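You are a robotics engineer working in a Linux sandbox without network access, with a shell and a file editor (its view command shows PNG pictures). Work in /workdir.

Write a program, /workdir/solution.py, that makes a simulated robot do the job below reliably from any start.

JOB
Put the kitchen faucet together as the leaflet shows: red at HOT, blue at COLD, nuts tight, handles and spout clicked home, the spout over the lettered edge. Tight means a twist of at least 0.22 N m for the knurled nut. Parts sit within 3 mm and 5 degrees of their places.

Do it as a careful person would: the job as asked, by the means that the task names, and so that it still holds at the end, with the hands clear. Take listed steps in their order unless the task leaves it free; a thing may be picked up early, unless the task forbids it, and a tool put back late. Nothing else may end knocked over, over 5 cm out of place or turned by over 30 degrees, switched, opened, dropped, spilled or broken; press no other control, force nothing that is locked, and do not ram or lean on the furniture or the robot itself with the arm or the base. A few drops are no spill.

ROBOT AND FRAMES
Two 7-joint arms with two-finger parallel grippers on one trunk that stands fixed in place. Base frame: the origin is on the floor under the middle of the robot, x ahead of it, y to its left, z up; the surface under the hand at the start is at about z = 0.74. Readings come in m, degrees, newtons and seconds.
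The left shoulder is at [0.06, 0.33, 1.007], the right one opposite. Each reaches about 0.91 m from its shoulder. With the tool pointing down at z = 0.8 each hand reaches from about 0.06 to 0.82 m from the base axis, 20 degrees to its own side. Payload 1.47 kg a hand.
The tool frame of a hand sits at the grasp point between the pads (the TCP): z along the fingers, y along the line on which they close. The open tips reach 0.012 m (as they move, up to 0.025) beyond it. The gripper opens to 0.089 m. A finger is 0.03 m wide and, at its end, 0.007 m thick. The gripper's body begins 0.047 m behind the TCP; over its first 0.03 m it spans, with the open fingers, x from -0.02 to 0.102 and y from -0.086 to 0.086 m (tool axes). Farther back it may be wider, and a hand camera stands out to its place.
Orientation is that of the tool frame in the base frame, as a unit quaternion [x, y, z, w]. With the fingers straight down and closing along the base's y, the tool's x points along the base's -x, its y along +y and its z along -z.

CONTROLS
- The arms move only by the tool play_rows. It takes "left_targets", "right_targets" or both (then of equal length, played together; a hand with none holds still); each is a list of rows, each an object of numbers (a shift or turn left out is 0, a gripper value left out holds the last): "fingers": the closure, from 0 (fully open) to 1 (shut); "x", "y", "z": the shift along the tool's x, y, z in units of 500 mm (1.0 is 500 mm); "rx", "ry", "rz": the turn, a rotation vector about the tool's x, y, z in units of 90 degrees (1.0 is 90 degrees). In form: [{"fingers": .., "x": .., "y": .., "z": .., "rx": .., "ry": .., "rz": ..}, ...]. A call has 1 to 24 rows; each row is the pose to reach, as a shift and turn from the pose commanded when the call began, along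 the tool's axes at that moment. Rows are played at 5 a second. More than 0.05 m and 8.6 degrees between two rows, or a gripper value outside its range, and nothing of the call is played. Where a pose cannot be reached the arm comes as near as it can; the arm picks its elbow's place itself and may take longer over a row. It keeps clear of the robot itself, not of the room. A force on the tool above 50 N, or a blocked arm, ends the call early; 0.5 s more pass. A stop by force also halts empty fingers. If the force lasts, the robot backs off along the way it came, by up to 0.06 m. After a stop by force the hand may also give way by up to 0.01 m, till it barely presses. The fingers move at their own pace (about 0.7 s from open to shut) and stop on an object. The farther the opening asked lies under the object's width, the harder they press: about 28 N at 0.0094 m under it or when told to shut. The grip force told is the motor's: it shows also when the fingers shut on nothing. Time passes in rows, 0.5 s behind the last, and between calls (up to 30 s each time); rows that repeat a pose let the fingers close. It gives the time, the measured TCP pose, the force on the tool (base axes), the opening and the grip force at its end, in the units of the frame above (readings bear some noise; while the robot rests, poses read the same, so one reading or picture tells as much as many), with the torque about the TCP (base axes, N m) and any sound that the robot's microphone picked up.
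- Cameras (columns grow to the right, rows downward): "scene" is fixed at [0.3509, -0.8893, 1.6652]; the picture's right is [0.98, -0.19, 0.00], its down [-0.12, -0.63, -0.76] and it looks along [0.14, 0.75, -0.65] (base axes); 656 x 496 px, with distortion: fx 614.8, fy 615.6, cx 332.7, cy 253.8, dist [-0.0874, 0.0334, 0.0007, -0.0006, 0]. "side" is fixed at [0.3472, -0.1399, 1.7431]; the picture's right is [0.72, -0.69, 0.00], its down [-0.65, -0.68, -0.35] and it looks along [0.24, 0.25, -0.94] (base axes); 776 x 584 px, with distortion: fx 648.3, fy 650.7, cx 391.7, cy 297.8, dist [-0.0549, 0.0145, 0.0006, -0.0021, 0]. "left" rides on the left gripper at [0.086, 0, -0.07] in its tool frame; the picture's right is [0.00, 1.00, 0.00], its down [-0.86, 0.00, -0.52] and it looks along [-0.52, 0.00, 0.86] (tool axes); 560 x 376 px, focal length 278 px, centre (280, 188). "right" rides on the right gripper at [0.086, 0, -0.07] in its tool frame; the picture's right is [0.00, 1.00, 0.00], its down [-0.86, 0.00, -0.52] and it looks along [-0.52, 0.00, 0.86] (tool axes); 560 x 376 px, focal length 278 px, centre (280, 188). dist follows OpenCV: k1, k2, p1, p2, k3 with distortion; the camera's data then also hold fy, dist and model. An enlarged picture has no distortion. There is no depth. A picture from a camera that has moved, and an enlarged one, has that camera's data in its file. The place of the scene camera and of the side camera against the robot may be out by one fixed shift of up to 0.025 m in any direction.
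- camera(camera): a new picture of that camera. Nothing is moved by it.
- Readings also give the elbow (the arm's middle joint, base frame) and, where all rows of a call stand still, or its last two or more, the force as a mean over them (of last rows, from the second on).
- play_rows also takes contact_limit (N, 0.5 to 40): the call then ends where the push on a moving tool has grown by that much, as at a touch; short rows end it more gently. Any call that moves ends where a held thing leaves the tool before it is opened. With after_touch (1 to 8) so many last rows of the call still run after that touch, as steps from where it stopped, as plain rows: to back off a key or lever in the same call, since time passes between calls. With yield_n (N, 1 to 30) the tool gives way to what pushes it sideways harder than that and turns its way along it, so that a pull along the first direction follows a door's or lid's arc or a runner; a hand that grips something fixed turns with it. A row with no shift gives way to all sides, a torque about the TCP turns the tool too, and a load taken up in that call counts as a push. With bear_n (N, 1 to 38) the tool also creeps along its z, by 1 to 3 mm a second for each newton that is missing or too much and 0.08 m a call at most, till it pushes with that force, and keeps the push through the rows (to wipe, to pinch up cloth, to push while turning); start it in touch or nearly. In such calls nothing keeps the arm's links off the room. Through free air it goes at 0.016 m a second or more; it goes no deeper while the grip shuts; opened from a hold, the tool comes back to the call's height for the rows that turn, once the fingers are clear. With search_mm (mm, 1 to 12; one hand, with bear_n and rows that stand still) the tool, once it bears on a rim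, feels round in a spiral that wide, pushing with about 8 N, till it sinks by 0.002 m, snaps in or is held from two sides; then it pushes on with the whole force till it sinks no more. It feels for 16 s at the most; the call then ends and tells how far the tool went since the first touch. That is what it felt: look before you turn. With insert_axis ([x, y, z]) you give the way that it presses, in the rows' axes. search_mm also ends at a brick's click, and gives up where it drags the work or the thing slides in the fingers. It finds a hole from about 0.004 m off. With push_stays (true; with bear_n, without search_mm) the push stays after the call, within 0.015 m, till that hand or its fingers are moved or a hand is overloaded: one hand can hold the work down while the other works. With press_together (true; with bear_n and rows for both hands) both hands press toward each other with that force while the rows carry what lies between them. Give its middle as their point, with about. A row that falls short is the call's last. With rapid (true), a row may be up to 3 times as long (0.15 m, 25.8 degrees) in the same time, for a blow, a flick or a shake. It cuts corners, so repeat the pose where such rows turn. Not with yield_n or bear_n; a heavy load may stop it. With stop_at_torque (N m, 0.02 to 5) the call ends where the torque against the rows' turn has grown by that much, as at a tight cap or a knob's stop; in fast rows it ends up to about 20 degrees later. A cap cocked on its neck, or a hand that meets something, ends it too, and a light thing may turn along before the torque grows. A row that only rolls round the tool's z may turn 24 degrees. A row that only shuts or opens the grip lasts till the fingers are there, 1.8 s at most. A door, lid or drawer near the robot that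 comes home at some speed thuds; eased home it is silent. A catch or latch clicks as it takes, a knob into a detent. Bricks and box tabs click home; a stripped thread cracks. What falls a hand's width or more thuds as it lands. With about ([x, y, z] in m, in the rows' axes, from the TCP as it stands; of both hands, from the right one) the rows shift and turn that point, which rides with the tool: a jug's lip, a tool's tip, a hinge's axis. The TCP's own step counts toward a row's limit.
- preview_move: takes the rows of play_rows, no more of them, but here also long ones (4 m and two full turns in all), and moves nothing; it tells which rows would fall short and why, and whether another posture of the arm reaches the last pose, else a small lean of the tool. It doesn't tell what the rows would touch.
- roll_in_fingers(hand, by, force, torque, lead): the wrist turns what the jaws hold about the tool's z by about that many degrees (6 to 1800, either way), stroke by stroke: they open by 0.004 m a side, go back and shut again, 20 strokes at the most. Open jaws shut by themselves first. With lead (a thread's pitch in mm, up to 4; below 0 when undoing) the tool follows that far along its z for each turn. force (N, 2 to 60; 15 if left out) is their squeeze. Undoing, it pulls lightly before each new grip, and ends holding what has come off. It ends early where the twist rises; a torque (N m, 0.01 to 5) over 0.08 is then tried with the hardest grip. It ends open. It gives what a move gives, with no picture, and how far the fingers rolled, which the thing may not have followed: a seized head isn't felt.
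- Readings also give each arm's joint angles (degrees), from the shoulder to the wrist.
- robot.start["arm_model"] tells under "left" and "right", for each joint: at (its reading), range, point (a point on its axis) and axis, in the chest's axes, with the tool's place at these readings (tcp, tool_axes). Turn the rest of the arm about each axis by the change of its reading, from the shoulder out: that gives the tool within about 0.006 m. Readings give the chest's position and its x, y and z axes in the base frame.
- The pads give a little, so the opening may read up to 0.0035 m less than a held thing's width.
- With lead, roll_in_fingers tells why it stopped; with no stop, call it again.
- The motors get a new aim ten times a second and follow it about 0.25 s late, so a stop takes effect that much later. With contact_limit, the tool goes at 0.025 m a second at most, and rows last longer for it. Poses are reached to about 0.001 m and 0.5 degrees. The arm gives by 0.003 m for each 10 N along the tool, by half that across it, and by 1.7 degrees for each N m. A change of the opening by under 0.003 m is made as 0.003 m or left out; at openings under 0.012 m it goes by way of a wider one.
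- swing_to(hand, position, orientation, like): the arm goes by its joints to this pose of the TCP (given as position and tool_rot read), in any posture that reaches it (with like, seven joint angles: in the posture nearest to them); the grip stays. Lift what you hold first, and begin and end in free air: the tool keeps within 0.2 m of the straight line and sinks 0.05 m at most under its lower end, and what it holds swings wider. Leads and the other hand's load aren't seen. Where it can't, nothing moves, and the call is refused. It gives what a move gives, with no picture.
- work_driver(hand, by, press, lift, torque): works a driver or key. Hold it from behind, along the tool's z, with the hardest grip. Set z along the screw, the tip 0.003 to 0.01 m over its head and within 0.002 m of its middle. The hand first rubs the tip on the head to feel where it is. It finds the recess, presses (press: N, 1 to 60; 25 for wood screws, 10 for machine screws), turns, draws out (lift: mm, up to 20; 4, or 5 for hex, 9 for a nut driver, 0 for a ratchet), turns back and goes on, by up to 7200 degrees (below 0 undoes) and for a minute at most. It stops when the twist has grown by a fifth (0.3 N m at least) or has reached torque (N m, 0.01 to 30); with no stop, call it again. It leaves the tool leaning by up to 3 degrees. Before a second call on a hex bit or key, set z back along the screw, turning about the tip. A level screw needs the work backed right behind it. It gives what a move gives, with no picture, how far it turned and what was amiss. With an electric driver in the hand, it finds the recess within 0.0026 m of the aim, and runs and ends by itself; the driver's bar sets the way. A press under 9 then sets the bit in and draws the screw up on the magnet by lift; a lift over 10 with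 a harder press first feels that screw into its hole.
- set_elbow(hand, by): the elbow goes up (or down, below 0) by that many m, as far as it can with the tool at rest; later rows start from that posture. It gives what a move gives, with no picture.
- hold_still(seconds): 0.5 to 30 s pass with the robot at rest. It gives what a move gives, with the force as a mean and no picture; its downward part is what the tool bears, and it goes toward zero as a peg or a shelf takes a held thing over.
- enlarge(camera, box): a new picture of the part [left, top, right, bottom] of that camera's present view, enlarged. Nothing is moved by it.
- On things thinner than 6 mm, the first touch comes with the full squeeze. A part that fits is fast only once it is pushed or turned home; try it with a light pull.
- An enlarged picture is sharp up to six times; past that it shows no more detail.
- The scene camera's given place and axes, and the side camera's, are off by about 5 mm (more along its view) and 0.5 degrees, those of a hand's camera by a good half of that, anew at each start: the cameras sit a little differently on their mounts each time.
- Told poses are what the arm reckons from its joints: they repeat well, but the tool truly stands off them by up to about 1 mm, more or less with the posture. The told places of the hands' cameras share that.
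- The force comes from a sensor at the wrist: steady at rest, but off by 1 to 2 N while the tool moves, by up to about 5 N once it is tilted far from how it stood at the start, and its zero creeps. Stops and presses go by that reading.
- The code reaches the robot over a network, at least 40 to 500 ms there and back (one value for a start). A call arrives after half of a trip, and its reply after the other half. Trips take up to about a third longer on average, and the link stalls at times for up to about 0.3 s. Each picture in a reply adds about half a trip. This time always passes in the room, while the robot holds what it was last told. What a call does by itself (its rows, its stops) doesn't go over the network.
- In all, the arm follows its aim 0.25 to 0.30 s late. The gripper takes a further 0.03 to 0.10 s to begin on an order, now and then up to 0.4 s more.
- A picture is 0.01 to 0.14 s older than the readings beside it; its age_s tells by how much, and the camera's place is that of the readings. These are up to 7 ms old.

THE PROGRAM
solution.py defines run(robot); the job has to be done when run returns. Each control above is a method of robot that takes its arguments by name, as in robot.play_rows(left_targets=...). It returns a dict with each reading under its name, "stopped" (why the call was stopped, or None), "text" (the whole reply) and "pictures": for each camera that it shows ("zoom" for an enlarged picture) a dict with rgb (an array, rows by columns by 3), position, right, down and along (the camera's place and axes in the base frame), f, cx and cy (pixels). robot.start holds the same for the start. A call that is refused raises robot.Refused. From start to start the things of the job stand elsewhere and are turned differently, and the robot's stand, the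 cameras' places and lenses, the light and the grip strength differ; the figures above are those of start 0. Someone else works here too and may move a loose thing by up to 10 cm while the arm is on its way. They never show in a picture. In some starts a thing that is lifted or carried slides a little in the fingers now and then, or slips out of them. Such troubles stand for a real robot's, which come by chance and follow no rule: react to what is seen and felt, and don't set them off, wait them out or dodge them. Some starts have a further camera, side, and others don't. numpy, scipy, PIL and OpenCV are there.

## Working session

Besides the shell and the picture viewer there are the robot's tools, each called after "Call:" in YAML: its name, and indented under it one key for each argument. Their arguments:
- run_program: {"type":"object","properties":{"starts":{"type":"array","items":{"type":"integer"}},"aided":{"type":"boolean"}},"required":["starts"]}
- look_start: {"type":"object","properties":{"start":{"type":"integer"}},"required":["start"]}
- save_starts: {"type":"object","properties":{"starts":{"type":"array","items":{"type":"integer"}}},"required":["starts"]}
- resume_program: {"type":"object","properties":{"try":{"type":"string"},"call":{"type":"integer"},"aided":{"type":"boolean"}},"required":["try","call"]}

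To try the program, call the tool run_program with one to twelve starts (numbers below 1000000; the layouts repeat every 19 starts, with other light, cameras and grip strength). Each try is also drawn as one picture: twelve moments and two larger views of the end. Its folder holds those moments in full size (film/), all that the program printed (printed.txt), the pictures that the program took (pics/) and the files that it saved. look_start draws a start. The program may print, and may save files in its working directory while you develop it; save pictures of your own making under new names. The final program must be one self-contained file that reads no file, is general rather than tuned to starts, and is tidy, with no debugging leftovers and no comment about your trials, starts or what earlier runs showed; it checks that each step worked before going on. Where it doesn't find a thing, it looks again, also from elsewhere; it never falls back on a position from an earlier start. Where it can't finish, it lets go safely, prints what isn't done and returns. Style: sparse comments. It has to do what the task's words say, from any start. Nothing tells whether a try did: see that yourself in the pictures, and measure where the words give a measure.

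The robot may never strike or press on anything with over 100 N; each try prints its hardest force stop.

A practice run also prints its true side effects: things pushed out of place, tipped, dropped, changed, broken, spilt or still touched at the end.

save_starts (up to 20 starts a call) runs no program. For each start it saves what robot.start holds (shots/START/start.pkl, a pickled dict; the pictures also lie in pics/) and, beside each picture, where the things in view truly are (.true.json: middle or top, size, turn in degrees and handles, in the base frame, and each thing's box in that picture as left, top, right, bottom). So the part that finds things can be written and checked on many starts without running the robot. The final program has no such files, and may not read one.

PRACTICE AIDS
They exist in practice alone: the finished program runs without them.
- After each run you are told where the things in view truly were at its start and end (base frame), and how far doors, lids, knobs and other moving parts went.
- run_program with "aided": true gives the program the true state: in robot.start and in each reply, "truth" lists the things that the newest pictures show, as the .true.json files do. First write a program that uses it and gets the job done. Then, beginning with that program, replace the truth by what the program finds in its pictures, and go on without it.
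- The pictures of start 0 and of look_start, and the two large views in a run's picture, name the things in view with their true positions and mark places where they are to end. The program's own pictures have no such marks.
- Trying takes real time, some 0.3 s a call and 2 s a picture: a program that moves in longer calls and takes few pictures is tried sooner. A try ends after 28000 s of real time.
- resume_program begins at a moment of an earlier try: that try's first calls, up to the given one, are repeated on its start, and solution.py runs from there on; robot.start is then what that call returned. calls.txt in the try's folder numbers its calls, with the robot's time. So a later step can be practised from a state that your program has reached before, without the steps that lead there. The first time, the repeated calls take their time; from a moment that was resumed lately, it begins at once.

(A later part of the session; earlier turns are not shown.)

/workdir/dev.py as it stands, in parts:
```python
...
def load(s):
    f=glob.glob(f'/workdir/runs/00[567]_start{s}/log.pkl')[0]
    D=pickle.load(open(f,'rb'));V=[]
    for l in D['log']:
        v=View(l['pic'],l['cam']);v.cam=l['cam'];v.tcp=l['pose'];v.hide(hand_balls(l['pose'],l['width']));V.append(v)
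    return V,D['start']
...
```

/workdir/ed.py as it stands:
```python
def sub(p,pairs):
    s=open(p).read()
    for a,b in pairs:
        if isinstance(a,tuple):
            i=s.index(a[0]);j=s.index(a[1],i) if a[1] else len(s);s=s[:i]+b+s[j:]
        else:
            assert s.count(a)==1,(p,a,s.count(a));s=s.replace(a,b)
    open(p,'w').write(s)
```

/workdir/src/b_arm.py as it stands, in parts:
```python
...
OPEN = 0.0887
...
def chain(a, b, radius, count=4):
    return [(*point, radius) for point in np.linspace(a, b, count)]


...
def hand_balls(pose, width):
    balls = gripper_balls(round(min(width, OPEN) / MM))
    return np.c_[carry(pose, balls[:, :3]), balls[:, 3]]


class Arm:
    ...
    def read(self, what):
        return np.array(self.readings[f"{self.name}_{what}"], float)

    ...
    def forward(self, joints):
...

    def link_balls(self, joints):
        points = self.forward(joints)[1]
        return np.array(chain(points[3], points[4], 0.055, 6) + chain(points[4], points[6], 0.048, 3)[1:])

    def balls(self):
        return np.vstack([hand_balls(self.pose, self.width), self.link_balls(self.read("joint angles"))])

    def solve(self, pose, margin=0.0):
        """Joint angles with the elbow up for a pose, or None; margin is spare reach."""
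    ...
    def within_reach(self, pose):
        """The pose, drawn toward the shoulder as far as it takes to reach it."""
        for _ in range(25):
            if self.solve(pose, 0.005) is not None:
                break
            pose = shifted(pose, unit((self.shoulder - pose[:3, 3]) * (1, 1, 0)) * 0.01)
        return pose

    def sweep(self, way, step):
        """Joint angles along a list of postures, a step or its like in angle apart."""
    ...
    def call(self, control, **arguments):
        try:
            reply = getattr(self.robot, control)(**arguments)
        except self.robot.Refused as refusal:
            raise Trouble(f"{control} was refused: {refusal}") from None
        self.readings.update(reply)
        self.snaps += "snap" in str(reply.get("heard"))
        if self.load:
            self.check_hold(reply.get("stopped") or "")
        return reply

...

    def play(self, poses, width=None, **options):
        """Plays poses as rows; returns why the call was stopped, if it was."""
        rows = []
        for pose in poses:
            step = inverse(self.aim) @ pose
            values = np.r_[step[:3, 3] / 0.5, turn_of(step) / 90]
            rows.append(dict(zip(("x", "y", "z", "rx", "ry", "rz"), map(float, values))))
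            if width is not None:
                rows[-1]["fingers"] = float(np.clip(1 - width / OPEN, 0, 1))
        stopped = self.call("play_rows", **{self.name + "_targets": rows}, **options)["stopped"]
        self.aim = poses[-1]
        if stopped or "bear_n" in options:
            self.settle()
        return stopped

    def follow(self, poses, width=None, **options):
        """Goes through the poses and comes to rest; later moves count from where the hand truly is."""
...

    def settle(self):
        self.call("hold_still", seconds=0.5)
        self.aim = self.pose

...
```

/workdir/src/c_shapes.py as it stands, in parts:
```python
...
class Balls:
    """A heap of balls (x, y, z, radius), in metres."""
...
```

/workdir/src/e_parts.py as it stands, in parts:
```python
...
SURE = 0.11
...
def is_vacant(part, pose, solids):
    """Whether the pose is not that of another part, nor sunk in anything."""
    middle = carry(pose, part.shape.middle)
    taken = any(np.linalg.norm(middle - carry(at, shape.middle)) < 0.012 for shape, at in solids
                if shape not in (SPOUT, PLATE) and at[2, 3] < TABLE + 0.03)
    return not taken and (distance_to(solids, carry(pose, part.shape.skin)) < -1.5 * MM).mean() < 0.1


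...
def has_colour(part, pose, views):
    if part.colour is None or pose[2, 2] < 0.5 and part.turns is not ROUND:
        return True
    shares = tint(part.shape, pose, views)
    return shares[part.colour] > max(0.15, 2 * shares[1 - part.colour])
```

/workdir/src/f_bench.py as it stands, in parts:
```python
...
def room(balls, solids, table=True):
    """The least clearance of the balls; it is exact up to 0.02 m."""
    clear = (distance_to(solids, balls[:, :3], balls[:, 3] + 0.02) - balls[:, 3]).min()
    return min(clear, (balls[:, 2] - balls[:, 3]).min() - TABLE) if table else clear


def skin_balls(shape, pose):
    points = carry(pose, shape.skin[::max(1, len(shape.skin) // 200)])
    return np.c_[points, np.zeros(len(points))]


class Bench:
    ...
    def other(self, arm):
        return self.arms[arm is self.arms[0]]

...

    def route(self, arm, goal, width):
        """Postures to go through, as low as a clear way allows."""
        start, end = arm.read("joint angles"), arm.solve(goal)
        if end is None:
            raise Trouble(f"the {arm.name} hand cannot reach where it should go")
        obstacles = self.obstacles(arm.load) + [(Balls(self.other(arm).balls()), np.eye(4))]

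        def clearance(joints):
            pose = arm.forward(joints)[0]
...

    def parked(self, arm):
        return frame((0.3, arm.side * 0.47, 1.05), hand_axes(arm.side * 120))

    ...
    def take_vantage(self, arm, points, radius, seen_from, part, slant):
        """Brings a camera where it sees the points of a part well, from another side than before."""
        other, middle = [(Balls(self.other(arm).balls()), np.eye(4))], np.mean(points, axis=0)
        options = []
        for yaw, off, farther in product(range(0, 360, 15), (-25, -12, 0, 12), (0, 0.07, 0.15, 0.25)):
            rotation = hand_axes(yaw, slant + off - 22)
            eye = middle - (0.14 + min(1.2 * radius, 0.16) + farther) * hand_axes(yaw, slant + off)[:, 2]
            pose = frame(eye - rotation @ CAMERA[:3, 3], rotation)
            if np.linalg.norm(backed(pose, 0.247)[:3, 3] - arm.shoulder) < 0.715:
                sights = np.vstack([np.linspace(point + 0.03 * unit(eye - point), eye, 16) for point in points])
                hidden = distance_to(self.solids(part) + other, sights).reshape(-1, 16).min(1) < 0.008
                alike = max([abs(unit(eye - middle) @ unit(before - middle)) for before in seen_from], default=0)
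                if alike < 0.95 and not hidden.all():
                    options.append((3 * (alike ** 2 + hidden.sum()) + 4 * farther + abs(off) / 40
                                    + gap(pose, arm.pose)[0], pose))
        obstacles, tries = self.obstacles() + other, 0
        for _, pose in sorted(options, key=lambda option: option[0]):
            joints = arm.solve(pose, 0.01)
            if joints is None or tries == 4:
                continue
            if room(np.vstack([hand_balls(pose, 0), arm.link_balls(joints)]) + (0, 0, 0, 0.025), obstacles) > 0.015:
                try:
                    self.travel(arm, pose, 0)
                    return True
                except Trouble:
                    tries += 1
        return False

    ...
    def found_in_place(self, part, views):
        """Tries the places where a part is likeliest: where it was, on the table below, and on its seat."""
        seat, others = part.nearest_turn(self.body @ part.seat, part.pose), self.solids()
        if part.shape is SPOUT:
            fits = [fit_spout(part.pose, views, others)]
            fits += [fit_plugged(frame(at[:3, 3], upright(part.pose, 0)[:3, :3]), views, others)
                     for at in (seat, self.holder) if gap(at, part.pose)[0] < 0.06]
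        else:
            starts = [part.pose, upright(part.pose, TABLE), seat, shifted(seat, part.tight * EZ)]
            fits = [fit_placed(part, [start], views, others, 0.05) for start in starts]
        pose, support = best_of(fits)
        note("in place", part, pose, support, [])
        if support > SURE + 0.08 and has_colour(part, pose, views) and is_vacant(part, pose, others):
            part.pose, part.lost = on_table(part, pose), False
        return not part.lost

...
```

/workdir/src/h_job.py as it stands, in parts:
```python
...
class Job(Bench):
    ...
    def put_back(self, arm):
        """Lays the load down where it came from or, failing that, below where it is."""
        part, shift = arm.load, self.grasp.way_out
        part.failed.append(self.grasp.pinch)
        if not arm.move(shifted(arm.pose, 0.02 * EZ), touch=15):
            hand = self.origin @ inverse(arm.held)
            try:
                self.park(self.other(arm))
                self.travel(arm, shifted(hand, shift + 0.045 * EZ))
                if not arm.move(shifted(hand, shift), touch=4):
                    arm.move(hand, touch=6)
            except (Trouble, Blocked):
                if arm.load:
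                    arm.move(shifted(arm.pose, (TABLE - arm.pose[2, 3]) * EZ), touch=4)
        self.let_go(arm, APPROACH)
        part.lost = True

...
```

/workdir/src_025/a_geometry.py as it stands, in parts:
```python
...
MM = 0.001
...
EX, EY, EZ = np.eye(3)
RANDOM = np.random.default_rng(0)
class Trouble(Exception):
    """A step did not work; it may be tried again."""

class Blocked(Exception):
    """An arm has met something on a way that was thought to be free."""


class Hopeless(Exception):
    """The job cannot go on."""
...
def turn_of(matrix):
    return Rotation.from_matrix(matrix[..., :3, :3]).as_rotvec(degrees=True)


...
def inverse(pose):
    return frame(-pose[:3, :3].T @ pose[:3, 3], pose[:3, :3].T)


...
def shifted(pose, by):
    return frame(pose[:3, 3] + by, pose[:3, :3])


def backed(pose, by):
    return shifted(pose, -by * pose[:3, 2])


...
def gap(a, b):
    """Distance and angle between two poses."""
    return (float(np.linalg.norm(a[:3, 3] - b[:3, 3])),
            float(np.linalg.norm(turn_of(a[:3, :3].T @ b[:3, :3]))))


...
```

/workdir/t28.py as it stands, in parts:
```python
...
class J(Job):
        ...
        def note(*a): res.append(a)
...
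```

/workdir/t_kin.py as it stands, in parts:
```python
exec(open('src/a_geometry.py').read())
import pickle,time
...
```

```bash
cd /workdir && grep -v "register\|  push\|rolled" runs/026_start48/notes.txt | cut -c1-230 | awk '/confirm#43/{f=1} f' | head -40; grep -h "passed its limit\|blocked" runs/026_start*/notes.txt | cut -c1-200; for s in 0 39 40 41 42 43 46 48; do echo "=== $s"; grep "TROUBLE\|drag\|DONE\|take " runs/026_start$s/notes.txt | awk '/DONE collar/{exit} {print}' | grep -v "DONE" | cut -c1-150; done
```

```text
  confirm#43 spout s=0.22 d=[-0.15 -0.31 -0.05] r=[ 0.11 -0.07  0.06] yaw -3.2 tilt 0.1 | true-fit [0.47 0.38 0.49] yaw -94.0 tilt 0
   gripped 0.018 0.018 28.0 [-6.1 -5.3  4.9]
   travel right 29 [ 31.1 -20.4  45.2 116.4 -31.2  68.7 -95. ] [ 85.85 -12.66   0.   114.49 -45.98  78.73 -84.47] 0.671
  square#44 spout s=0.18 d=[-0.08  0.28  0.73] r=[-0.14  0.06 -0.03] yaw -3.3 tilt 0.2 | true-fit [ 0.55  0.1  -0.24] yaw -94.0 tilt 0
   travel right 13 [  38.5  -23.5   -1.8  144.5  -20.3   15.5 -156. ] [  36.72  -23.61    0.    144.89  -18.98   14.67 -156.85] 0.697
  square#45 spout s=0.20 d=[-0.1   2.14  0.81] r=[-0.07  0.26 -3.06] yaw -3.4 tilt 0.1 | true-fit [ 0.63  0.23 -0.07] yaw -94.0 tilt 0
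   travel right 14 [ 33.3 -20.   43.6 116.8 -32.4  69.3 -94.1] [ 85.81 -13.16   0.   115.   -45.98  78.7  -84.49] 1.011
  square#46 spout s=0.21 d=[-0.29  2.4   0.66] r=[-0.13  0.06 -3.67] yaw -3.5 tilt 0.1 | true-fit [0.69 0.27 0.  ] yaw -94.0 tilt 0
    [left play_rows t=1490 p=[696.4  71.3 869.4]] stopped in row 3 (left hand): the force on the tool passed its limit at 52 N (the readings are from after the  | 
   travel right 56 [ 23.2 -23.8  39.6 121.2 -13.7  58.6 -38.9] [ 29.3  -22.21   0.   141.88  34.64  19.7  135.7 ] 240.081
   travel right 41 [ 23.2 -23.8  39.6 121.2 -13.7  58.6 -38.9] [ 24.91 -25.12   0.   123.72  13.97  50.86 154.01] 237.788
   travel right 42 [ 23.2 -23.8  39.6 121.2 -13.7  58.6 -38.9] [ 23.11 -39.38   0.   148.79  30.46  31.37 137.46] 238.375
   travel right 41 [ 23.2 -23.8  39.6 121.2 -13.7  58.6 -38.9] [ 18.1  -37.41   0.   122.43  15.7   65.72 150.35] 267.173
  review#47 spout s=0.19 d=[0.56 2.98 0.42] r=[-0.18  0.19 -3.27] yaw -3.2 tilt 0.3 | true-fit [0.06 0.15 0.26] yaw -94.0 tilt 0
   take spout left 0.040 [0. 0. 0.] 29.743 30.000 [0.7  0.08 0.8 ]
   travel right 27 [ 23.2 -23.8  39.6 121.2 -13.7  58.6 -38.9] [-30.25 -39.95   0.   137.56   0.    82.38 -90.27] 534.585
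   TROUBLE the right hand fell short
   take spout left 0.040 [0. 0. 0.] 29.743 30.000 [0.7  0.08 0.8 ]
   travel right 27 [ 23.2 -23.8  39.6 121.2 -13.7  58.6 -38.9] [-30.25 -39.95   0.   137.56   0.    82.38 -90.27] 534.585
   TROUBLE the right hand fell short
   take spout left 0.040 [0. 0. 0.] 29.743 30.000 [0.7  0.08 0.8 ]
   travel right 27 [ 23.2 -23.8  39.6 121.2 -13.7  58.6 -38.9] [-30.25 -39.95   0.   137.56   0.    82.38 -90.27] 534.585
   TROUBLE the right hand fell short
   take spout left 0.040 [0. 0. 0.] 29.743 30.000 [0.7  0.08 0.8 ]
   travel right 27 [ 23.2 -23.8  39.6 121.2 -13.7  58.6 -38.9] [-30.25 -39.95   0.   137.56   0.    82.38 -90.27] 534.585
   TROUBLE the right hand fell short
   take spout left 0.040 [0. 0. 0.] 29.743 30.000 [0.7  0.08 0.8 ]
   travel right 27 [ 23.2 -23.8  39.6 121.2 -13.7  58.6 -38.9] [-30.25 -39.95   0.   137.56   0.    82.38 -90.27] 534.585
   TROUBLE the right hand fell short
   take spout left 0.040 [0. 0. 0.] 29.743 30.000 [0.7  0.08 0.8 ]
   travel right 27 [ 23.2 -23.8  39.6 121.2 -13.7  58.6 -38.9] [-30.25 -39.95   0.   137.56   0.    82.38 -90.27] 534.585
   TROUBLE the right hand fell short
   take spout left 0.040 [0. 0. 0.] 29.743 30.000 [0.7  0.08 0.8 ]
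   travel right 27 [ 23.2 -23.8  39.6 121.2 -13.7  58.6 -38.9] [-30.25 -39.95   0.   137.56   0.    82.38 -90.27] 534.585
   TROUBLE the right hand fell short
   take spout left 0.040 [0. 0. 0.] 29.743 30.000 [0.7  0.08 0.8 ]
   travel right 27 [ 23.2 -23.8  39.6 121.2 -13.7  58.6 -38.9] [-30.25 -39.95   0.   137.56   0.    82.38 -90.27] 534.585
   TROUBLE the right hand fell short
   take spout left 0.040 [0. 0. 0.] 29.743 30.000 [0.7  0.08 0.8 ]
   travel right 27 [ 23.2 -23.8  39.6 121.2 -13.7  58.6 -38.9] [-30.25 -39.95   0.   137.56   0.    82.38 -90.27] 534.585
    [right play_rows t=1131 p=[ 605.3  -27.9 1011.7]] stopped in row 5 (left hand): the arm was blocked (arm near the other arm) | 
    [right play_rows t=1156 p=[ 614.7 -107.9  942.7]] stopped in row 22 (right hand): the force on the tool passed its limit at 110 N (the readings are from after t | 
    [left play_rows t=1490 p=[696.4  71.3 869.4]] stopped in row 3 (left hand): the force on the tool passed its limit at 52 N (the readings are from after the  | 
=== 0
   take spout right 0.040 [0. 0. 0.] 58.576 30.000 [ 0.7  -0.2   0.74]
   drag [-17.32  10.     0.  ] [-107.28  107.28   33.83]
   take deck plate left 0.066 [0. 0. 0.] 0.000 0.000 [0.65 0.03 0.79]
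   take hot cartridge left 0.032 [0. 0. 0.] 0.000 0.000 [0.65 0.13 0.8 ]
   take cold cartridge left 0.032 [0. 0. 0.] 8.000 8.000 [ 0.65 -0.07  0.8 ]
   take hot nut left 0.064 [0. 0. 0.] 0.000 0.000 [0.65 0.13 0.82]
   take cold nut right 0.064 [0. 0. 0.] 0.000 0.000 [ 0.65 -0.07  0.82]
   take hot handle left 0.066 [0. 0. 0.] 0.000 0.000 [0.65 0.13 0.84]
   take cold handle right 0.066 [0. 0. 0.] 0.000 0.000 [ 0.65 -0.07  0.84]
   take collar left 0.063 [0. 0. 0.] 0.000 0.000 [0.65 0.03 0.81]
=== 39
   take spout right 0.026 [-0.01 -0.    0.  ] 12.081 12.203 [ 0.41 -0.15  0.76]
   TROUBLE the spout slipped out of the fingers
   take spout right 0.030 [-0.01 -0.    0.  ] 33.869 60.000 [ 0.7  -0.24  0.74]
   take deck plate right 0.066 [0. 0. 0.] 0.000 0.000 [ 0.65 -0.02  0.79]
   take hot cartridge right 0.032 [0. 0. 0.] 8.000 8.000 [0.65 0.08 0.8 ]
   take cold cartridge left 0.032 [0. 0. 0.] 15.000 15.000 [ 0.65 -0.12  0.8 ]
   take hot nut left 0.064 [0. 0. 0.] 0.000 0.000 [0.65 0.08 0.82]
   take cold nut right 0.064 [0. 0. 0.] 0.000 0.000 [ 0.65 -0.12  0.82]
   take hot handle right 0.066 [0. 0. 0.] 8.000 8.000 [0.65 0.08 0.84]
   take cold handle right 0.066 [0. 0. 0.] 30.000 30.000 [ 0.65 -0.12  0.84]
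   take collar right 0.063 [0. 0. 0.] 0.000 0.000 [ 0.65 -0.02  0.81]
=== 40
   take spout right 0.025 [0. 0. 0.] 18.545 18.415 [0.46 0.04 0.76]
   take spout right 0.040 [0. 0. 0.] 33.751 60.000 [ 0.75 -0.2   0.74]
   TROUBLE no clear way for the right hand
   TROUBLE no clear way for the right hand
   TROUBLE no clear way for the right hand
   drag [-31.18  18.     0.  ] [106.34  99.52 -21.64]
   take deck plate left 0.066 [0. 0. 0.] 0.000 0.000 [0.7  0.03 0.79]
   take hot cartridge left 0.032 [0. 0. 0.] 15.000 15.000 [0.7  0.13 0.8 ]
   take cold cartridge left 0.032 [0. 0. 0.] 15.000 15.000 [ 0.7  -0.07  0.8 ]
   take hot nut left 0.064 [0. 0. 0.] 0.000 0.000 [0.7  0.13 0.82]
   take cold nut right 0.064 [0. 0. 0.] 0.000 0.000 [ 0.7  -0.07  0.82]
   take hot handle left 0.066 [0. 0. 0.] 0.000 0.000 [0.7  0.13 0.84]
   take cold handle right 0.066 [0. 0. 0.] 0.000 0.000 [ 0.7  -0.07  0.84]
   take collar left 0.063 [0. 0. 0.] 0.000 0.000 [0.7  0.03 0.81]
   take collar left 0.053 [0. 0. 0.] 6.088 0.000 [0.7  0.03 0.81]
=== 41
   take spout right 0.040 [0. 0. 0.] 26.757 45.000 [ 0.7  -0.34  0.74]
   drag [-19.32   5.18   0.  ] [107.28 107.28 -33.83]
   take deck plate right 0.066 [0. 0. 0.] 0.000 0.000 [ 0.65 -0.12  0.79]
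   take hot cartridge right 0.032 [0. 0. 0.] 8.000 8.000 [ 0.65 -0.02  0.8 ]
   take cold cartridge left 0.032 [0. 0. 0.] 30.000 30.000 [ 0.65 -0.22  0.8 ]
   take hot nut left 0.064 [0. 0. 0.] 0.000 0.000 [ 0.65 -0.02  0.82]
   take cold nut right 0.064 [0. 0. 0.] 0.000 0.000 [ 0.65 -0.22  0.82]
   take hot handle right 0.066 [0. 0. 0.] 0.000 0.000 [ 0.65 -0.02  0.84]
   take cold handle right 0.066 [0. 0. 0.] 0.000 0.000 [ 0.65 -0.22  0.84]
   take collar right 0.063 [0. 0. 0.] 0.000 0.000 [ 0.65 -0.12  0.81]
=== 42
   take spout right 0.040 [0. 0. 0.] 36.591 45.000 [ 0.7  -0.2   0.74]
   drag [-10.39   6.     0.  ] [-107.28  107.28   33.83]
   take deck plate left 0.076 [0. 0. 0.] 0.000 0.000 [0.65 0.03 0.79]
   take hot cartridge left 0.032 [0. 0. 0.] 8.000 8.000 [0.65 0.13 0.8 ]
   take cold cartridge left 0.032 [0. 0. 0.] 8.000 8.000 [ 0.65 -0.07  0.8 ]
   take hot nut left 0.064 [0. 0. 0.] 0.000 0.000 [0.65 0.13 0.82]
   take cold nut right 0.064 [0. 0. 0.] 0.000 0.000 [ 0.65 -0.07  0.82]
   take hot handle left 0.066 [0. 0. 0.] 0.000 0.000 [0.65 0.13 0.84]
   take cold handle right 0.066 [0. 0. 0.] 0.000 0.000 [ 0.65 -0.07  0.84]
   take collar right 0.063 [0. 0. 0.] 0.000 0.000 [0.65 0.03 0.81]
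=== 43
   take spout right 0.030 [0. 0. 0.] 33.864 60.000 [ 0.7  -0.25  0.74]
   take deck plate right 0.066 [0. 0. 0.] 0.000 0.000 [ 0.65 -0.02  0.79]
   take hot cartridge right 0.032 [0. 0. 0.] 8.000 8.000 [0.65 0.08 0.8 ]
   take cold cartridge left 0.032 [0. 0. 0.] 15.000 15.000 [ 0.65 -0.12  0.8 ]
   take hot nut left 0.064 [0. 0. 0.] 0.000 0.000 [0.65 0.08 0.82]
   take cold nut right 0.064 [0. 0. 0.] 0.000 0.000 [ 0.65 -0.12  0.82]
   take hot handle left 0.066 [0. 0. 0.] 0.000 0.000 [0.65 0.08 0.84]
   take cold handle right 0.066 [0. 0. 0.] 0.000 0.000 [ 0.65 -0.12  0.84]
   take collar left 0.063 [0. 0. 0.] 0.000 0.000 [ 0.65 -0.02  0.81]
=== 46
   take spout right 0.040 [0. 0. 0.] 47.870 45.000 [ 0.7  -0.3   0.74]
   drag [-17.32  10.     0.  ] [-107.28  107.28   33.83]
   take deck plate right 0.076 [0. 0. 0.] 0.000 0.000 [ 0.65 -0.07  0.79]
   TROUBLE the deck plate slipped out of the fingers
   take deck plate right 0.066 [0. 0. 0.] 0.000 0.000 [ 0.65 -0.07  0.79]
   take hot cartridge left 0.032 [0. 0. 0.] 15.000 15.000 [0.65 0.03 0.8 ]
   take cold cartridge left 0.032 [0. 0. 0.] 15.000 15.000 [ 0.65 -0.17  0.8 ]
   take hot nut left 0.064 [0. 0. 0.] 0.000 0.000 [0.65 0.03 0.82]
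   take cold nut right 0.064 [0. 0. 0.] 0.000 0.000 [ 0.65 -0.17  0.82]
   take hot handle left 0.066 [0. 0. 0.] 0.000 0.000 [0.65 0.03 0.84]
   take cold handle right 0.066 [0. 0. 0.] 0.000 0.000 [ 0.65 -0.17  0.84]
   take collar right 0.063 [0. 0. 0.] 0.000 0.000 [ 0.65 -0.07  0.81]
=== 48
   take spout right 0.041 [0. 0. 0.] 31.987 63.054 [ 0.75 -0.14  0.74]
   drag [-10.39   6.     0.  ] [-107.28  107.28   33.83]
   take deck plate left 0.066 [0. 0. 0.] 0.000 0.000 [0.7  0.08 0.79]
   take hot cartridge left 0.032 [0. 0. 0.] 0.000 0.000 [0.7  0.18 0.8 ]
   take cold cartridge left 0.032 [0. 0. 0.] 15.000 15.000 [ 0.7  -0.02  0.8 ]
   take hot nut left 0.064 [0. 0. 0.] 0.000 0.000 [0.7  0.18 0.82]
   take cold nut left 0.064 [0. 0. 0.] 8.000 8.000 [ 0.7  -0.02  0.82]
   take hot handle left 0.066 [0. 0. 0.] 0.000 0.000 [0.7  0.18 0.84]
   take cold handle right 0.066 [0. 0. 0.] 8.000 8.000 [ 0.7  -0.02  0.84]
   take collar left 0.063 [0. 0. 0.] 0.000 0.000 [0.7  0.08 0.81]
```

```bash
cd /workdir && echo "== 40"; grep -v "register\|  push\|rolled" runs/026_start40/notes.txt | cut -c1-200 | awk '/take spout/{f=1} /DONE deck/{exit} f'; echo ...;  grep -v "register\|rolled" runs/026_start40/notes.txt | cut -c1-200 | awk '/take collar/{f=1} /DONE collar/{exit} f'; echo "== 39";  grep -v "register\|  push\|rolled" runs/026_start39/notes.txt | cut -c1-200 | awk '/take spout/{f=1} /take deck/{exit} f'
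```

```text
== 40
   take spout right 0.025 [0. 0. 0.] 18.545 18.415 [0.46 0.04 0.76]
   travel right 21 [ 18.1  29.3  -7.5 104.2  28.7  36.7 -10.4] [ 11.31  28.98   0.   104.39  23.01  35.67  -7.2 ] 0.883
  confirm#0 spout s=0.29 d=[ 0.64 -0.01  0.  ] r=[ 0.   -0.    0.26] yaw 93.8 tilt 94.2 | true-fit [0.35 0.99 0.14] yaw 176.0 tilt 94
   gripped 0.018 0.018 28.1 [0.6 0.8 0.1]
   travel right 21 [ 70.   21.6 -30.3 125.9  -8.9  23.  113. ] [ 39.42  18.76   0.   124.66 -30.36  26.69 127.87] 1.291
   travel left 29 [ 66.3 -43.9  -9.1 169.6 -67.4  27.6 -97.3] [  56.64  -44.23    0.    171.06  -59.45   21.62 -102.87] 0.997
   travel left 59 [ 26.3  50.  -24.3  60.1  52.6 103.9  48.2] [13.4  47.28  0.   62.14 37.33 96.55 53.96] 0.494
  hold#1 spout s=0.34 d=[ 0.22  0.92 -3.71] r=[ 2.78 -2.05  0.2 ] yaw 30.0 tilt 95.2 | true-fit [ 0.5  -0.18  0.67] yaw 86.0 tilt 95
    [right play_rows t=161 p=[486.7  -9.1 774.1]] stopped in row 4 (right hand): touch | 
   travel left 53 [ 62.7 -35.6  -7.8 169.6 -83.   22.  -81.6] [ 53.74 -35.82   0.   170.21 -79.53  16.84 -83.64] 0.994
  review#2 spout s=0.29 d=[ 1.11  0.36 -0.4 ] r=[ 0.12 -0.73 -0.43] yaw 29.6 tilt 93.7 | true-fit [ 0.89 -0.67  0.49] yaw 112.0 tilt 94
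   take spout right 0.040 [0. 0. 0.] 33.751 60.000 [ 0.75 -0.2   0.74]
   travel left 31 [ 20.7 -50.9 -33.  135.9 -24.8  90.  -61.8] [-30.32 -39.98   0.   137.57   0.01  82.41 -90.3 ] 1.049
   travel right 18 [ 25.8  30.6 -15.6 103.   44.4  66.8  46.5] [ 12.67  29.49   0.   103.77  36.98  62.67  50.79] 0.448
  confirm#3 spout s=0.20 d=[ 0.41 -0.79  0.  ] r=[-0.    0.    0.42] yaw 30.0 tilt 93.7 | true-fit [0.48 0.12 0.49] yaw 112.0 tilt 94
   gripped 0.018 0.018 27.6 [ 0.2  0.4 -0.1]
   travel right 27 [ 54.6  58.2 -44.7  71.1 -27.5  60.8 102. ] [ 29.17  49.97   0.    68.5  -63.98  75.88 115.01] 1.149
   travel left 37 [  0.2 -38.1  29.1 141.1  49.8  36.7 134.4] [ 35.29 -33.64   0.   144.43  16.05  25.5  158.56] 1.788
   travel left 57 [  9.  -28.7  23.3 129.4  40.1  41.6  94.1] [  45.7    24.      0.     57.79   -5.69   77.99 -164.09] 169.382
   travel left 49 [  9.  -28.7  23.3 129.4  40.1  41.6  94.1] [  47.95   14.79    0.     58.     -6.35   87.17 -162.84] 147.565
   travel left 16 [  9.  -28.7  23.3 129.4  40.1  41.6  94.1] [ 7.23 38.95  0.   57.37 45.35 80.4  90.63] 298.401
   travel left 16 [-5.7 39.9  8.1 49.5 39.6 90.2 91. ] [-1.88 40.03  0.   48.91 45.01 92.05 89.43] 0.410
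  hold#4 spout s=0.41 d=[-0.17  0.21 -0.18] r=[-0.46  0.41  0.02] yaw 29.5 tilt 0.7 | true-fit [-0.35  0.15 -0.24] yaw -61.0 tilt 1
   lowered -1.281 [0.27 0.03 1.16]
   travel left 51 [17.2 37.8 13.9 42.9  7.6 92.7 16.1] [  64.04   28.03    0.     68.04  -31.19   71.   -108.97] 290.169
   travel left 32 [17.2 38.1 13.9 42.3  7.5 93.1 15.7] [  56.69   23.43    0.     51.42  -13.79   89.19 -140.04] 255.982
   travel left 34 [17.2 38.1 13.9 42.3  7.5 93.1 15.7] [  47.66   10.08    0.     71.31   -6.37   78.59 -162.16] 200.377
   travel left 24 [17.2 38.1 13.9 42.3  7.5 93.1 15.7] [ 31.2   25.63   0.    61.43  10.31  74.58 150.08] 60.837
  review#5 spout s=0.30 d=[-2.71 -2.71 -1.84] r=[ 1.4  -2.09  0.69] yaw 30.7 tilt 2.5 | true-fit [0.08 0.4  0.52] yaw -59.0 tilt 3
   TROUBLE no clear way for the right hand
   TROUBLE no clear way for the right hand
   TROUBLE no clear way for the right hand
   travel right 40 [ 68.4 -85.4 -39.4 131.  -48.2 121.7 -25.5] [-30.22 -39.95   0.   137.54  -0.    82.41 -90.24] 2.258
   travel left 25 [  8.6  25.7  13.7 117.9  64.1  20.7  57.1] [ 20.91  25.17   0.   117.21  70.86  25.45  54.17] 0.762
  confirm#6 deck plate s=0.49 d=[-0.91  1.61  0.  ] r=[ 0.    0.   -0.06] yaw 9.7 tilt 0.0 | true-fit [ 1.22 -1.5   0.  ] yaw -80.0 tilt 0
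   drag [-31.18  18.     0.  ] [106.34  99.52 -21.64]
  confirm#7 deck plate s=0.46 d=[ 1.7  -3.48  0.  ] r=[ 0.    0.   -1.14] yaw 8.6 tilt 0.0 | true-fit [ 0.7  -1.02  0.  ] yaw -81.0 tilt 0
   take deck plate left 0.066 [0. 0. 0.] 0.000 0.000 [0.7  0.03 0.79]
   travel left 14 [ 31.5  26.8  -8.5 104.8   5.1  48.8 118.9] [ 23.93  26.47   0.   105.06   0.    48.47 122.53] 0.789
  confirm#8 deck plate s=0.55 d=[ 0.12 -0.7   0.  ] r=[0.   0.   0.06] yaw 8.6 tilt 0.0 | true-fit [ 0.57 -0.32  0.  ] yaw -81.0 tilt 0
   gripped 0.054 0.054 27.4 [-0.7 -0.1  0.8]
   travel left 14 [ 27.8  59.6  -6.3  42.9   5.3  77.5 113.6] [ 25.17  59.08   0.    43.5   -0.01  77.16 115.27] 1.353
   travel right 40 [ 56.4   7.1 -33.6 115.3  30.4  31.  136.2] [ 23.71   5.91   0.   115.6   23.76  29.42 140.91] 1.867
  hold#9 deck plate s=0.31 d=[ 0.93 -0.31  0.64] r=[ 0.51 -0.14  0.15] yaw 0.0 tilt 0.8 | true-fit [-0.59  0.65 -0.54] yaw -90.0 tilt 0
    [left play_rows t=417 p=[698.9  30.3 815.2]] stopped in row 7 (left hand): touch | 
   lowered 0.436 [-0.17  0.18  0.32]
  review#10 deck plate s=0.29 d=[-0.07  1.04  0.17] r=[ 0.    0.   -0.06] yaw -0.1 tilt 0.0 | true-fit [ 0.15 -0.35 -0.17] yaw -90.0 tilt 0
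...
   take collar left 0.063 [0. 0. 0.] 0.000 0.000 [0.7  0.03 0.81]
   travel right 38 [ 28.3 -55.4 -36.2 135.6 -28.9  93.2 -55.8] [-30.22 -39.95   0.   137.54  -0.    82.41 -90.24] 0.860
   travel left 22 [ 27.4  13.4   1.3 124.1  -0.4  42.5   1.9] [ 28.6   13.35   0.   124.08   0.    42.57   1.36] 0.720
  confirm#31 collar s=0.50 d=[-0.14  0.45  0.  ] r=[0. 0. 0.] yaw -12.3 tilt 0.0 | true-fit [ 0.46 -0.03  0.25] yaw 83.0 tilt 0
   gripped 0.041 0.041 27.3 [0.1 0.3 0.7]
   travel left 17 [25.2 55.7 -0.2 49.5  0.1 74.7 -4.7] [25.07 55.81  0.   49.14  0.   75.05 -4.76] 0.669
  hold#32 collar s=0.42 d=[-0.09  0.91 -0.14] r=[1.04 0.72 1.4 ] yaw -13.4 tilt 1.2 | true-fit [-0.01  0.49 -0.03] yaw 80.0 tilt 0
    [left play_rows t=1132 p=[693.2  33.1 833.6]] stopped in row 5 (left hand): touch | 
   lowered -0.284 [-0.36 -0.15  1.02]
  review#33 collar s=0.27 d=[ 1.36 -0.24 -2.49] r=[-2.32 -5.63 -0.16] yaw -15.0 tilt 6.1 | true-fit [-0.28  0.92  2.74] yaw 80.0 tilt 0
   take collar left 0.053 [0. 0. 0.] 6.088 0.000 [0.7  0.03 0.81]
   travel left 20 [ 35.   47.2 -17.2  61.9  13.7  66.5  93.8] [ 25.25  46.09   0.    62.01  -0.32  65.82 100.38] 0.859
  confirm#34 collar s=0.25 d=[-0.6  -1.48  0.  ] r=[-0.  0. -0.] yaw -15.0 tilt 6.1 | true-fit [0.32 2.4  2.74] yaw 80.0 tilt 0
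   gripped 0.042 0.041 27.6 [-0.7  0.2  1.1]
   travel left 8 [ 31.   60.5 -15.5  40.8  13.5  79.9  96.3] [ 25.16  59.65   0.    41.17  -0.06  79.15 100.59] 0.265
   travel right 37 [ 14.4  -2.9   6.9 120.6  23.8  34.  139.9] [ 21.53  -2.89   0.   120.77  23.16  33.51 140.35] 0.506
  hold#35 collar s=0.35 d=[0.04 1.3  2.58] r=[1.14 1.87 0.08] yaw -14.9 tilt 2.2 | true-fit [-0.09  0.56 -0.17] yaw 81.0 tilt 4
  hold#36 collar s=0.42 d=[ 0.21 -0.28 -0.07] r=[ 0.04  0.9  -0.07] yaw -15.2 tilt 1.0 | true-fit [ 0.46  0.14 -0.81] yaw 81.0 tilt 2
   lowered -0.119 [-0.1   0.26  3.08]
  review#37 collar s=0.43 d=[-0.27  0.13  0.05] r=[ 0. -0.  0.] yaw -15.1 tilt 0.0 | true-fit [0.35 0.55 0.2 ] yaw 81.0 tilt 0
== 39
   take spout right 0.026 [-0.01 -0.    0.  ] 12.081 12.203 [ 0.41 -0.15  0.76]
   travel right 27 [ -3.4  61.3   5.7  47.2   4.8  64.3 -39.4] [ -0.92  61.1    0.    47.36  10.47  64.33 -41.5 ] 1.202
  confirm#0 spout s=0.24 d=[ 1.11 -0.34  0.  ] r=[0.   0.   0.03] yaw 87.0 tilt 94.4 | true-fit [-0.29 -0.39  0.36] yaw 169.0 tilt 94
   gripped 0.020 0.019 28.0 [-1.2 -0.2  1.2]
    [right play_rows t=128 p=[ 675.  -302.7  865.5]] stopped in row 13 (right hand): the held thing left the tool | 
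   TROUBLE the spout slipped out of the fingers
   travel right 19 [  5.6  29.6 -12.9  53.1   9.4  98.7  70.8] [-1.8  29.72  0.   52.24  2.9  98.9  73.61] 0.926
   travel right 31 [ 22.   27.3  16.   62.3 -21.4  96.4 -69.9] [ 32.29  26.89   0.    62.1  -14.38  95.38 -73.53] 0.543
   travel right 17 [  -3.9   -2.7   14.9   96.6   -0.1   83.4 -168.6] [  11.43   -2.82    0.     96.92   -0.6    82.96 -168.52] 0.280
   travel right 25 [  3.4  20.5   7.1  66.4   3.   86.  -35.4] [  8.57  20.22   0.    66.61   5.34  85.93 -36.49] 0.966
  search#1 spout s=0.00 d=[0. 0. 0.] r=[0. 0. 0.] yaw 71.6 tilt 94.3 | true-fit [ 29.73 -14.22 -89.15] yaw 48.0 tilt 82
  in place#2 spout s=0.03 d=[ -4.18   3.82 -11.49] r=[-1.28  9.34  4.26] yaw 76.2 tilt 102.9 | true-fit [ 33.91 -18.04 -77.66] yaw 48.0 tilt 82
  found#2 spout s=0.00 d=[0. 0. 0.] r=[0. 0. 0.] yaw 83.2 tilt 82.8 | true-fit [ 1.25 -0.27  0.22] yaw 48.0 tilt 82
   take spout right 0.030 [-0.01 -0.    0.  ] 33.869 60.000 [ 0.7  -0.24  0.74]
   travel right 14 [-4.7 59.4  5.5 50.  21.4 92.6 -4.8] [-2.09 59.57  0.   49.42 25.47 93.78 -6.1 ] 0.789
  confirm#2 spout s=0.23 d=[-0.46 -0.1   0.  ] r=[ 0.   -0.    0.11] yaw 83.3 tilt 82.8 | true-fit [ 1.71 -0.17  0.22] yaw 48.0 tilt 82
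   gripped 0.018 0.018 27.8 [-1.6  0.7  1.6]
   travel right 35 [ 57.3  38.9 -42.1 106.8 -61.7  36.4 122.3] [ 23.05  31.3    0.   105.26 -82.28  54.34 128.23] 0.670
   travel left 33 [ 30.2  34.1 -15.5  71.4  55.8  69.4  90.1] [20.17 33.09  0.   72.29 47.09 64.99 93.02] 0.519
   travel left 11 [ 55.7   1.2 -21.1 101.6  18.8  48.1 145.8] [ 34.78   1.32   0.   101.38  18.1   48.31 146.19] 0.500
  hold#3 spout s=0.37 d=[-0.81  0.5   1.24] r=[-0.95 -0.46  0.59] yaw 30.5 tilt 1.4 | true-fit [ 0.41 -0.53  0.32] yaw -60.0 tilt 1
   lowered -0.927 [-0.46  0.41  2.53]
   travel left 11 [ 30.7  34.8 -15.   75.9  57.3  65.5  86.3] [20.59 34.08  0.   76.35 48.99 61.31 89.1 ] 0.401
  review#4 spout s=0.30 d=[-2.84 -2.   -1.73] r=[ 1.25 -2.03  0.09] yaw 30.1 tilt 2.4 | true-fit [ 0.91 -0.58  0.41] yaw -60.0 tilt 3
```

```bash
cd /workdir && cp -r src src_026 && python - <<'E'
from ed import sub
sub('src/b_arm.py',[
(("    def link_balls(self, joints):","    def balls(self):"),'''    def link_balls(self, joints):
        _, points, axes = self.forward(joints)
        corner = points[4] - axes[4] * (axes[4] @ (points[4] - points[3]))
        return np.array(chain(points[1], points[2], 0.058, 6)[2:] + chain(points[3], points[4], 0.055, 6)
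                        + chain(corner, points[4], 0.05, 6)[:4] + chain(points[4], points[6], 0.048, 3)[1:])

'''),
('''        self.snaps += "snap" in str(reply.get("heard"))
''','''        self.snaps += ("snap" in str(reply.get("heard"))) - ("pop" in str(reply.get("heard")))
'''),
(("    def play(self, poses, width=None, **options):","        self.aim = poses[-1]"),'''    def targets(self, poses, width=None):
        rows = []
        for pose in poses:
            step = inverse(self.aim) @ pose
            values = np.r_[step[:3, 3] / 0.5, turn_of(step) / 90]
            rows.append(dict(zip(("x", "y", "z", "rx", "ry", "rz"), map(float, values))))
            if width is not None:
                rows[-1]["fingers"] = float(np.clip(1 - width / OPEN, 0, 1))
        return {self.name + "_targets": rows}

    def can_follow(self, postures):
        """Asks the robot whether it would let the arm go through the postures."""
        poses = [self.forward(joints)[0] for joints in postures[::-(len(postures) // 24 + 1)][::-1]]
        text = self.call("preview_move", **self.targets(poses))["text"]
        note("preview", self.name, len(poses), text[:400]) if "every row is in reach" not in text else 0
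        return "every row is in reach" in text

    def play(self, poses, width=None, **options):
        """Plays poses as rows; returns why the call was stopped, if it was."""
        stopped = self.call("play_rows", **self.targets(poses, width), **options)["stopped"]
'''),
('''    def settle(self):''','''    def raise_elbow(self):
        """The elbow drifts as the hand turns; this brings it back to the top."""
        if abs(self.read("joint angles")[2]) > 20:
            self.call("set_elbow", hand=self.name, by=0.3)
            self.aim = self.pose

    def settle(self):'''),
])
sub('src/f_bench.py',[
(("    def route(self, arm, goal, width):","    def parked(self, arm):"),'''    def keep_off(self, arm):
        """The other arm, with the distance that the robot keeps from itself."""
        return [(Balls(self.other(arm).balls() + (0, 0, 0, 0.025)), np.eye(4))]

    def route(self, arm, goal, clearance):
        """Postures to go through, as low as a clear way allows."""
        start, end = arm.read("joint angles"), arm.solve(goal)
        if end is None:
            raise Trouble(f"the {arm.name} hand cannot reach where it should go")
        ends = [(clearance(joints), arm.forward(joints)[0][:3, 3]) for joints in (start, end)]

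        def is_clear(joints, wanted):
            place = arm.forward(joints)[0][:3, 3]
            return clearance(joints) > min(wanted, *(at - 0.003 + 0.15 * np.linalg.norm(place - there)
                                                     for at, there in ends))

        def ways():
            for wanted, rise in product((0.035, 0.014), (None, 0, 0.03, 0.06, 0.1, 0.15)):
                height = -1 if rise is None else max(arm.aim[2, 3], goal[2, 3]) + rise
                yield wanted, [arm.solve(arm.within_reach(shifted(pose, (height - pose[2, 3]) * EZ)))
                               for pose in (arm.aim, goal) if height - pose[2, 3] > 0.005]
            for _ in range(80):
                above = [arm.solve(arm.within_reach(shifted(backed(pose, RANDOM.uniform(0, 0.08)),
                                                            RANDOM.uniform((-0.1, -0.08, 0), (0.04, 0.08, 0.15)))))
                         for pose in (arm.aim, goal)]
                if all(joints is not None for joints in above):
                    middle = np.mean(above, axis=0) + RANDOM.normal(size=7) * (15, 15, 0, 15, 15, 15, 0)
                    yield 0.014, [above[0], middle, above[1]]

        refusals = 0
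        for wanted, way in ways():
            if refusals < 8 and all(joints is not None for joints in way):
                postures = arm.sweep([start, *way, end], 0.018)
                if all(is_clear(joints, wanted) for joints in postures):
                    if arm.can_follow(postures):
                        return [start, *way, end]
                    refusals += 1
        raise Trouble(f"no clear way for the {arm.name} hand")

    def travel(self, arm, goal, width=None):
        """Goes through free air, slowly near things; the jaws go to the width on the way, if one is given."""
        obstacles, widest = self.obstacles(arm.load) + self.keep_off(arm), max(arm.width, width or 0)

        def clearance(joints):
            pose = arm.forward(joints)[0]
            balls = [hand_balls(pose, widest), arm.link_balls(joints)]
            if arm.load:
                balls.append(skin_balls(arm.load.shape, pose @ arm.held))
            return room(np.vstack(balls), obstacles)

        arm.raise_elbow()
        postures = arm.sweep(self.route(arm, goal, clearance), 0.0025)
        index, poses = 0, []
        while index < len(postures):
            pace = min(4 + min(index, len(postures) - index) / 4, 1 + 160 * clearance(postures[index]))
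            index += int(np.clip(pace, 3, 12 if arm.load else 14))
            poses.append(arm.forward(postures[min(index, len(postures)) - 1])[0])
        for first in range(0, len(poses), 21):
            leg = poses[first:first + 21]
            if arm.follow(leg, width):
                self.doubt(arm)
                raise Trouble(f"the {arm.name} hand was stopped on its way")
            if gap(arm.pose, leg[-1])[0] > 0.008 or gap(arm.pose, leg[-1])[1] > 3:
                note("short", arm.name, arm.readings["text"][-300:], gap(arm.pose, leg[-1]))
                arm.settle()
                raise Trouble(f"the {arm.name} hand fell short")
            arm.raise_elbow()
        note("travel", arm.name, len(poses), arm.read("joint angles"), arm.solve(goal), gap(arm.pose, goal)[0] / MM)

    def doubt(self, arm):
        """After a bump, a loose part near the hand may be elsewhere than was thought."""
        for part in self.parts:
            if not (part.lost or part.done or part is arm.load):
                part.lost = room(hand_balls(arm.pose, arm.width), [(part.shape, part.pose)], False) < 0.04

'''),
("other, middle = [(Balls(self.other(arm).balls()), np.eye(4))], np.mean(points, axis=0)",
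 "other, middle = [(Balls(self.other(arm).balls()), np.eye(4))], np.mean(points, axis=0)"),
("obstacles, tries = self.obstacles() + other, 0","obstacles, tries = self.obstacles() + self.keep_off(arm), 0"),
('''        if support > SURE + 0.08 and has_colour(part, pose, views) and is_vacant(part, pose, others):''',
 '''        if support > SURE + 0.08 and has_colour(part, pose, views) and is_vacant(part, pose, others):'''),
])
sub('src/a_geometry.py',[('''class Blocked(Exception):
    """An arm has met something on a way that was thought to be free."""


''','')])
s=open('src/h_job.py').read().replace('(Trouble, Blocked)','Trouble');open('src/h_job.py','w').write(s)
E
cat dev.py | head -80; cat t28.py t25.py | head -70
```

```text
import os
os.environ["OMP_NUM_THREADS"]=os.environ["OPENBLAS_NUM_THREADS"]="1"
import glob,pickle,time,json,sys
for f in sorted(glob.glob('/workdir/src/*.py')): exec(compile(open(f).read(),f,'exec'))
from mont import mont
np.set_printoptions(precision=4,suppress=True,linewidth=160)
def overlay(view,solids,around=None,size=0.05,out=460,others=()):
    if around is None: im=view.rgb.copy(); k=1;o=np.zeros(2)
    else:
        uv,d=view.project(np.array(around)); h=size*view.f/d; k=out/2/h; o=uv-h
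        im=cv2.warpAffine(view.rgb,np.array([[k,0,-k*o[0]],[0,k,-k*o[1]]]),(out,out),flags=cv2.INTER_CUBIC)
    for sh,pose in solids:
        e=place_edges(pose,sh.edges);P=view.contour(e);s=in_sight(view,P,list(solids)+list(others))
        for u in (view.project(P[s])[0]-o)*k: cv2.circle(im,tuple(np.round(u*16).astype(int)),16,(0,255,0),-1,cv2.LINE_AA,4)
    return im
def fingers0(pose,w):
    return [carry(pose,Block((-18,s*(w/2/MM-2),-45),(18,s*(w/2/MM+22),tip_reach(w)/MM+2)).corners) for s in(1,-1)]
def old_views():
    L=pickle.load(open('/workdir/runs/004_start0/log.pkl','rb'));cal=pickle.load(open('/workdir/cal0.pkl','rb'))
    V={}
    for i,l in enumerate(L):
        if l['cam'] in cal:
            x=cal[l['cam']];v=View(l['pic'],l['cam'],frame(x[:3]*MM,turn(x[3:])));v.tag=l['tag'];v.cam=l['cam'];v.hide(hand_balls(frame(*l['pose']),OPEN));V[i]=v
    return V
def load(s):
    f=glob.glob(f'/workdir/runs/00[567]_start{s}/log.pkl')[0]
    D=pickle.load(open(f,'rb'));V=[]
    for l in D['log']:
        v=View(l['pic'],l['cam']);v.cam=l['cam'];v.tcp=l['pose'];v.hide(hand_balls(l['pose'],l['width']));V.append(v)
    return V,D['start']
import copy
def fit_dims(make,dims,groups,spreads=(1.5,1,0.7,0.5,0.4),fixed=(),free=LOOSE,perview=False,rounds=1):
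    """groups: list of (pose, views). returns dims, poses"""
    dims={k:v+1e-3*np.sin(i+1) for i,(k,v) in enumerate(dims.items())}
    keys=[k for k in dims if k not in fixed]
    poses=[g[0] for g in groups]
    for sp in list(spreads)+[spreads[-1]]*rounds:
        sh=make(**dims); E0=sh.edges
        dE=[]
        for k in keys:
            e=make(**{**dims,k:dims[k]+1e-5}).edges; dE.append((e-E0)/1e-5)
        dE=np.array(dE); W=[]
        for i,(p0,vs) in enumerate(groups):
            poses[i],s=fit(sh,poses[i],vs,free,(sp,))
            for v in vs:
                pv=fit(sh,poses[i],[v],(9,9,9,0,0,0),(max(sp,0.8),sp))[0] if perview else poses[i]
                if gap(pv,poses[i])[0]>0.003: pv=poses[i]
                w=copy.copy(v); w.pose=inverse(pv)@v.pose; w.eye=w.pose[:3,3]; W.append(w)
        def build(x,_):
            T=frame(x[len(keys):]*MM)
            return place_edges(T,E0+np.tensordot(x[:len(keys)],dE,1))
        x,s=fit_edges(build,[3]*(len(keys)+3),W,lambda x,_:[(sh,np.eye(4))],(sp,))
        for k,d in zip(keys,x): dims[k]+=d
        poses=[p@frame(x[len(keys):]*MM) for p in poses]
    print({k:round(float(v),2) for k,v in dims.items()},round(s,3))
    return make(**dims),poses
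cv2.setNumThreads(1)
def loadc(s):
    C={**pickle.load(open('/workdir/cal2_0.pkl','rb')),**pickle.load(open('/workdir/cal2_10.pkl','rb'))}
    V,st=load(s)
    for v in V: v.set_mount(C[s,v.cam])
    st['pts']=C[s,'pts']
    return V,st,C[s]
def load2(s):
    fs=glob.glob(f'/workdir/runs/023_start{s}/log.pkl')
    if not fs: return load(s)
    D=pickle.load(open(fs[0],'rb'));V=[]
    for l in D['log']:
        v=View(l['pic'],l['cam']);v.cam=l['cam'];v.tcp=l['pose'];v.hide(hand_balls(l['pose'],0));V.append(v)
    return V,D['start']
def world(s):
    V,st=load2(s);W=pickle.load(open(f'/workdir/v/world{s}.pkl','rb'));B=W['B']
    for v in V: v.set_mount(W['M'][v.hand])
    l=W['leaf']
    fx=[(BODY,B),(HOLDER,B@frame([0.05,-0.225,0])),(RACK,B@frame([0,0.225,0])),(Shape([Block(l[0]/MM,l[1]/MM)]),l[2])]
    return V,st,W,fx
class FakeRobot: pass
def bench_of(s):
    st=pickle.load(open(f'/workdir/shots/{s}/start.pkl','rb'));W=pickle.load(open(f'/workdir/v/world{s}.pkl','rb'));B=W['B'];l=W['leaf']
    r=FakeRobot();r.start=st;b=Bench(r);b.body=B;b.holder=B@frame([0.05,-0.225,0]);b.rack=B@frame([0,0.225,0])
from t25 import *
runs=[r[5:] for r in sorted(glob.glob('runs/02[45]_start*'))][int(sys.argv[1])::2]
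class J(Job):
    def __init__(s,D):
        s.parts=make_parts();s.spout=s.parts[-1];s.body=D['body'];s.holder=D['holder'];s.D=D
    def solids(s,*a): return s.D['others']
    def look_at(s,*a): return s.D['views'][0]
    def watch(s,*a): return s.D['views']
    def faucet(s): return None
for run,n,D in each('',runs):
    j=J(D);p=[q for q in j.parts if q.name==D['name']][0];p.pose=D['prior']
    if D['tag']=='confirm' and (p.name in('spout','deck plate') or 'handle' in p.name) or D['tag']=='review' and p.name=='spout':
        res=[]
        def note(*a): res.append(a)
        import dev;dev.note=note
        try: r=j.glance(None,p) if D['tag']=='confirm' else j.review(None,p,None)
        except Trouble as e: r=e
        print(run[2:],n,D['tag'][:6],p.name[:9].ljust(9),'%.2f'%res[-1][3],err(D,res[-1][2]),'| prior',err(D,D['prior']),'| was',err(D,D['pose']),r,flush=True)
from dev import *
KEY={'hot handle':'red cap','cold handle':'blue cap','hot nut':'nut','cold nut':'nut','spout':'faucet spout'}
def err(D,pose):
    p=D['part'];c=carry(pose,p.shape.middle);t=[t for t in D['truth'] if KEY.get(p.name,p.name) in t['name']]
    if not t: return 'none'
    t=min(t,key=lambda t:np.linalg.norm(c-t['centre']));e=(t['centre']-c)/MM
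    y=(t.get('yaw',0)+90-heading(pose[:,0])+45)%90-45 if p.turns is not ROUND else 0
    return '%4.1f %4.1f %4.1f y%4.1f t%4.1f'%(*e,y,angle_between(pose[:3,2],EZ)-t.get('tilt',0))
def each(tag,runs):
    for run in runs:
        for f in sorted(glob.glob(f'runs/{run}/n*.pkl')):
            n=int(f[-7:-4]);D=noted(run,n)
            if D['tag'].startswith(tag): yield run,n,D
if __name__=='__main__':
  runs=[r[5:] for r in sorted(glob.glob('runs/02[45]_start*'))][int(sys.argv[1])::2]
  for run,n,D in each('hold',runs):
    p=D['part'];V=D['views'];O=D['others'];pr=D['prior']
    hand=min((h for h,w in D['hands']),key=lambda h:np.linalg.norm(h[:3,3]-carry(pr,p.shape.middle)))
    plain=fit(p.shape,pr,V,(9,9,9,0,0,0),(3,*FINE),O)
    H=(0.8,0.4,0.8,2,3,2)
    a=fit(p.shape,plain[0],V,H,FINE[1:],O,hand);b=fit(p.shape,pr,V,H,(4,3,*FINE),O,hand);c=fit(p.shape,pr,V,H,FINE,O,hand)
    print(run[2:],n,p.name[:9].ljust(9),*['| %.2f %s'%(s,err(D,q)) for q,s in (plain,a,b,c)],flush=True)
```

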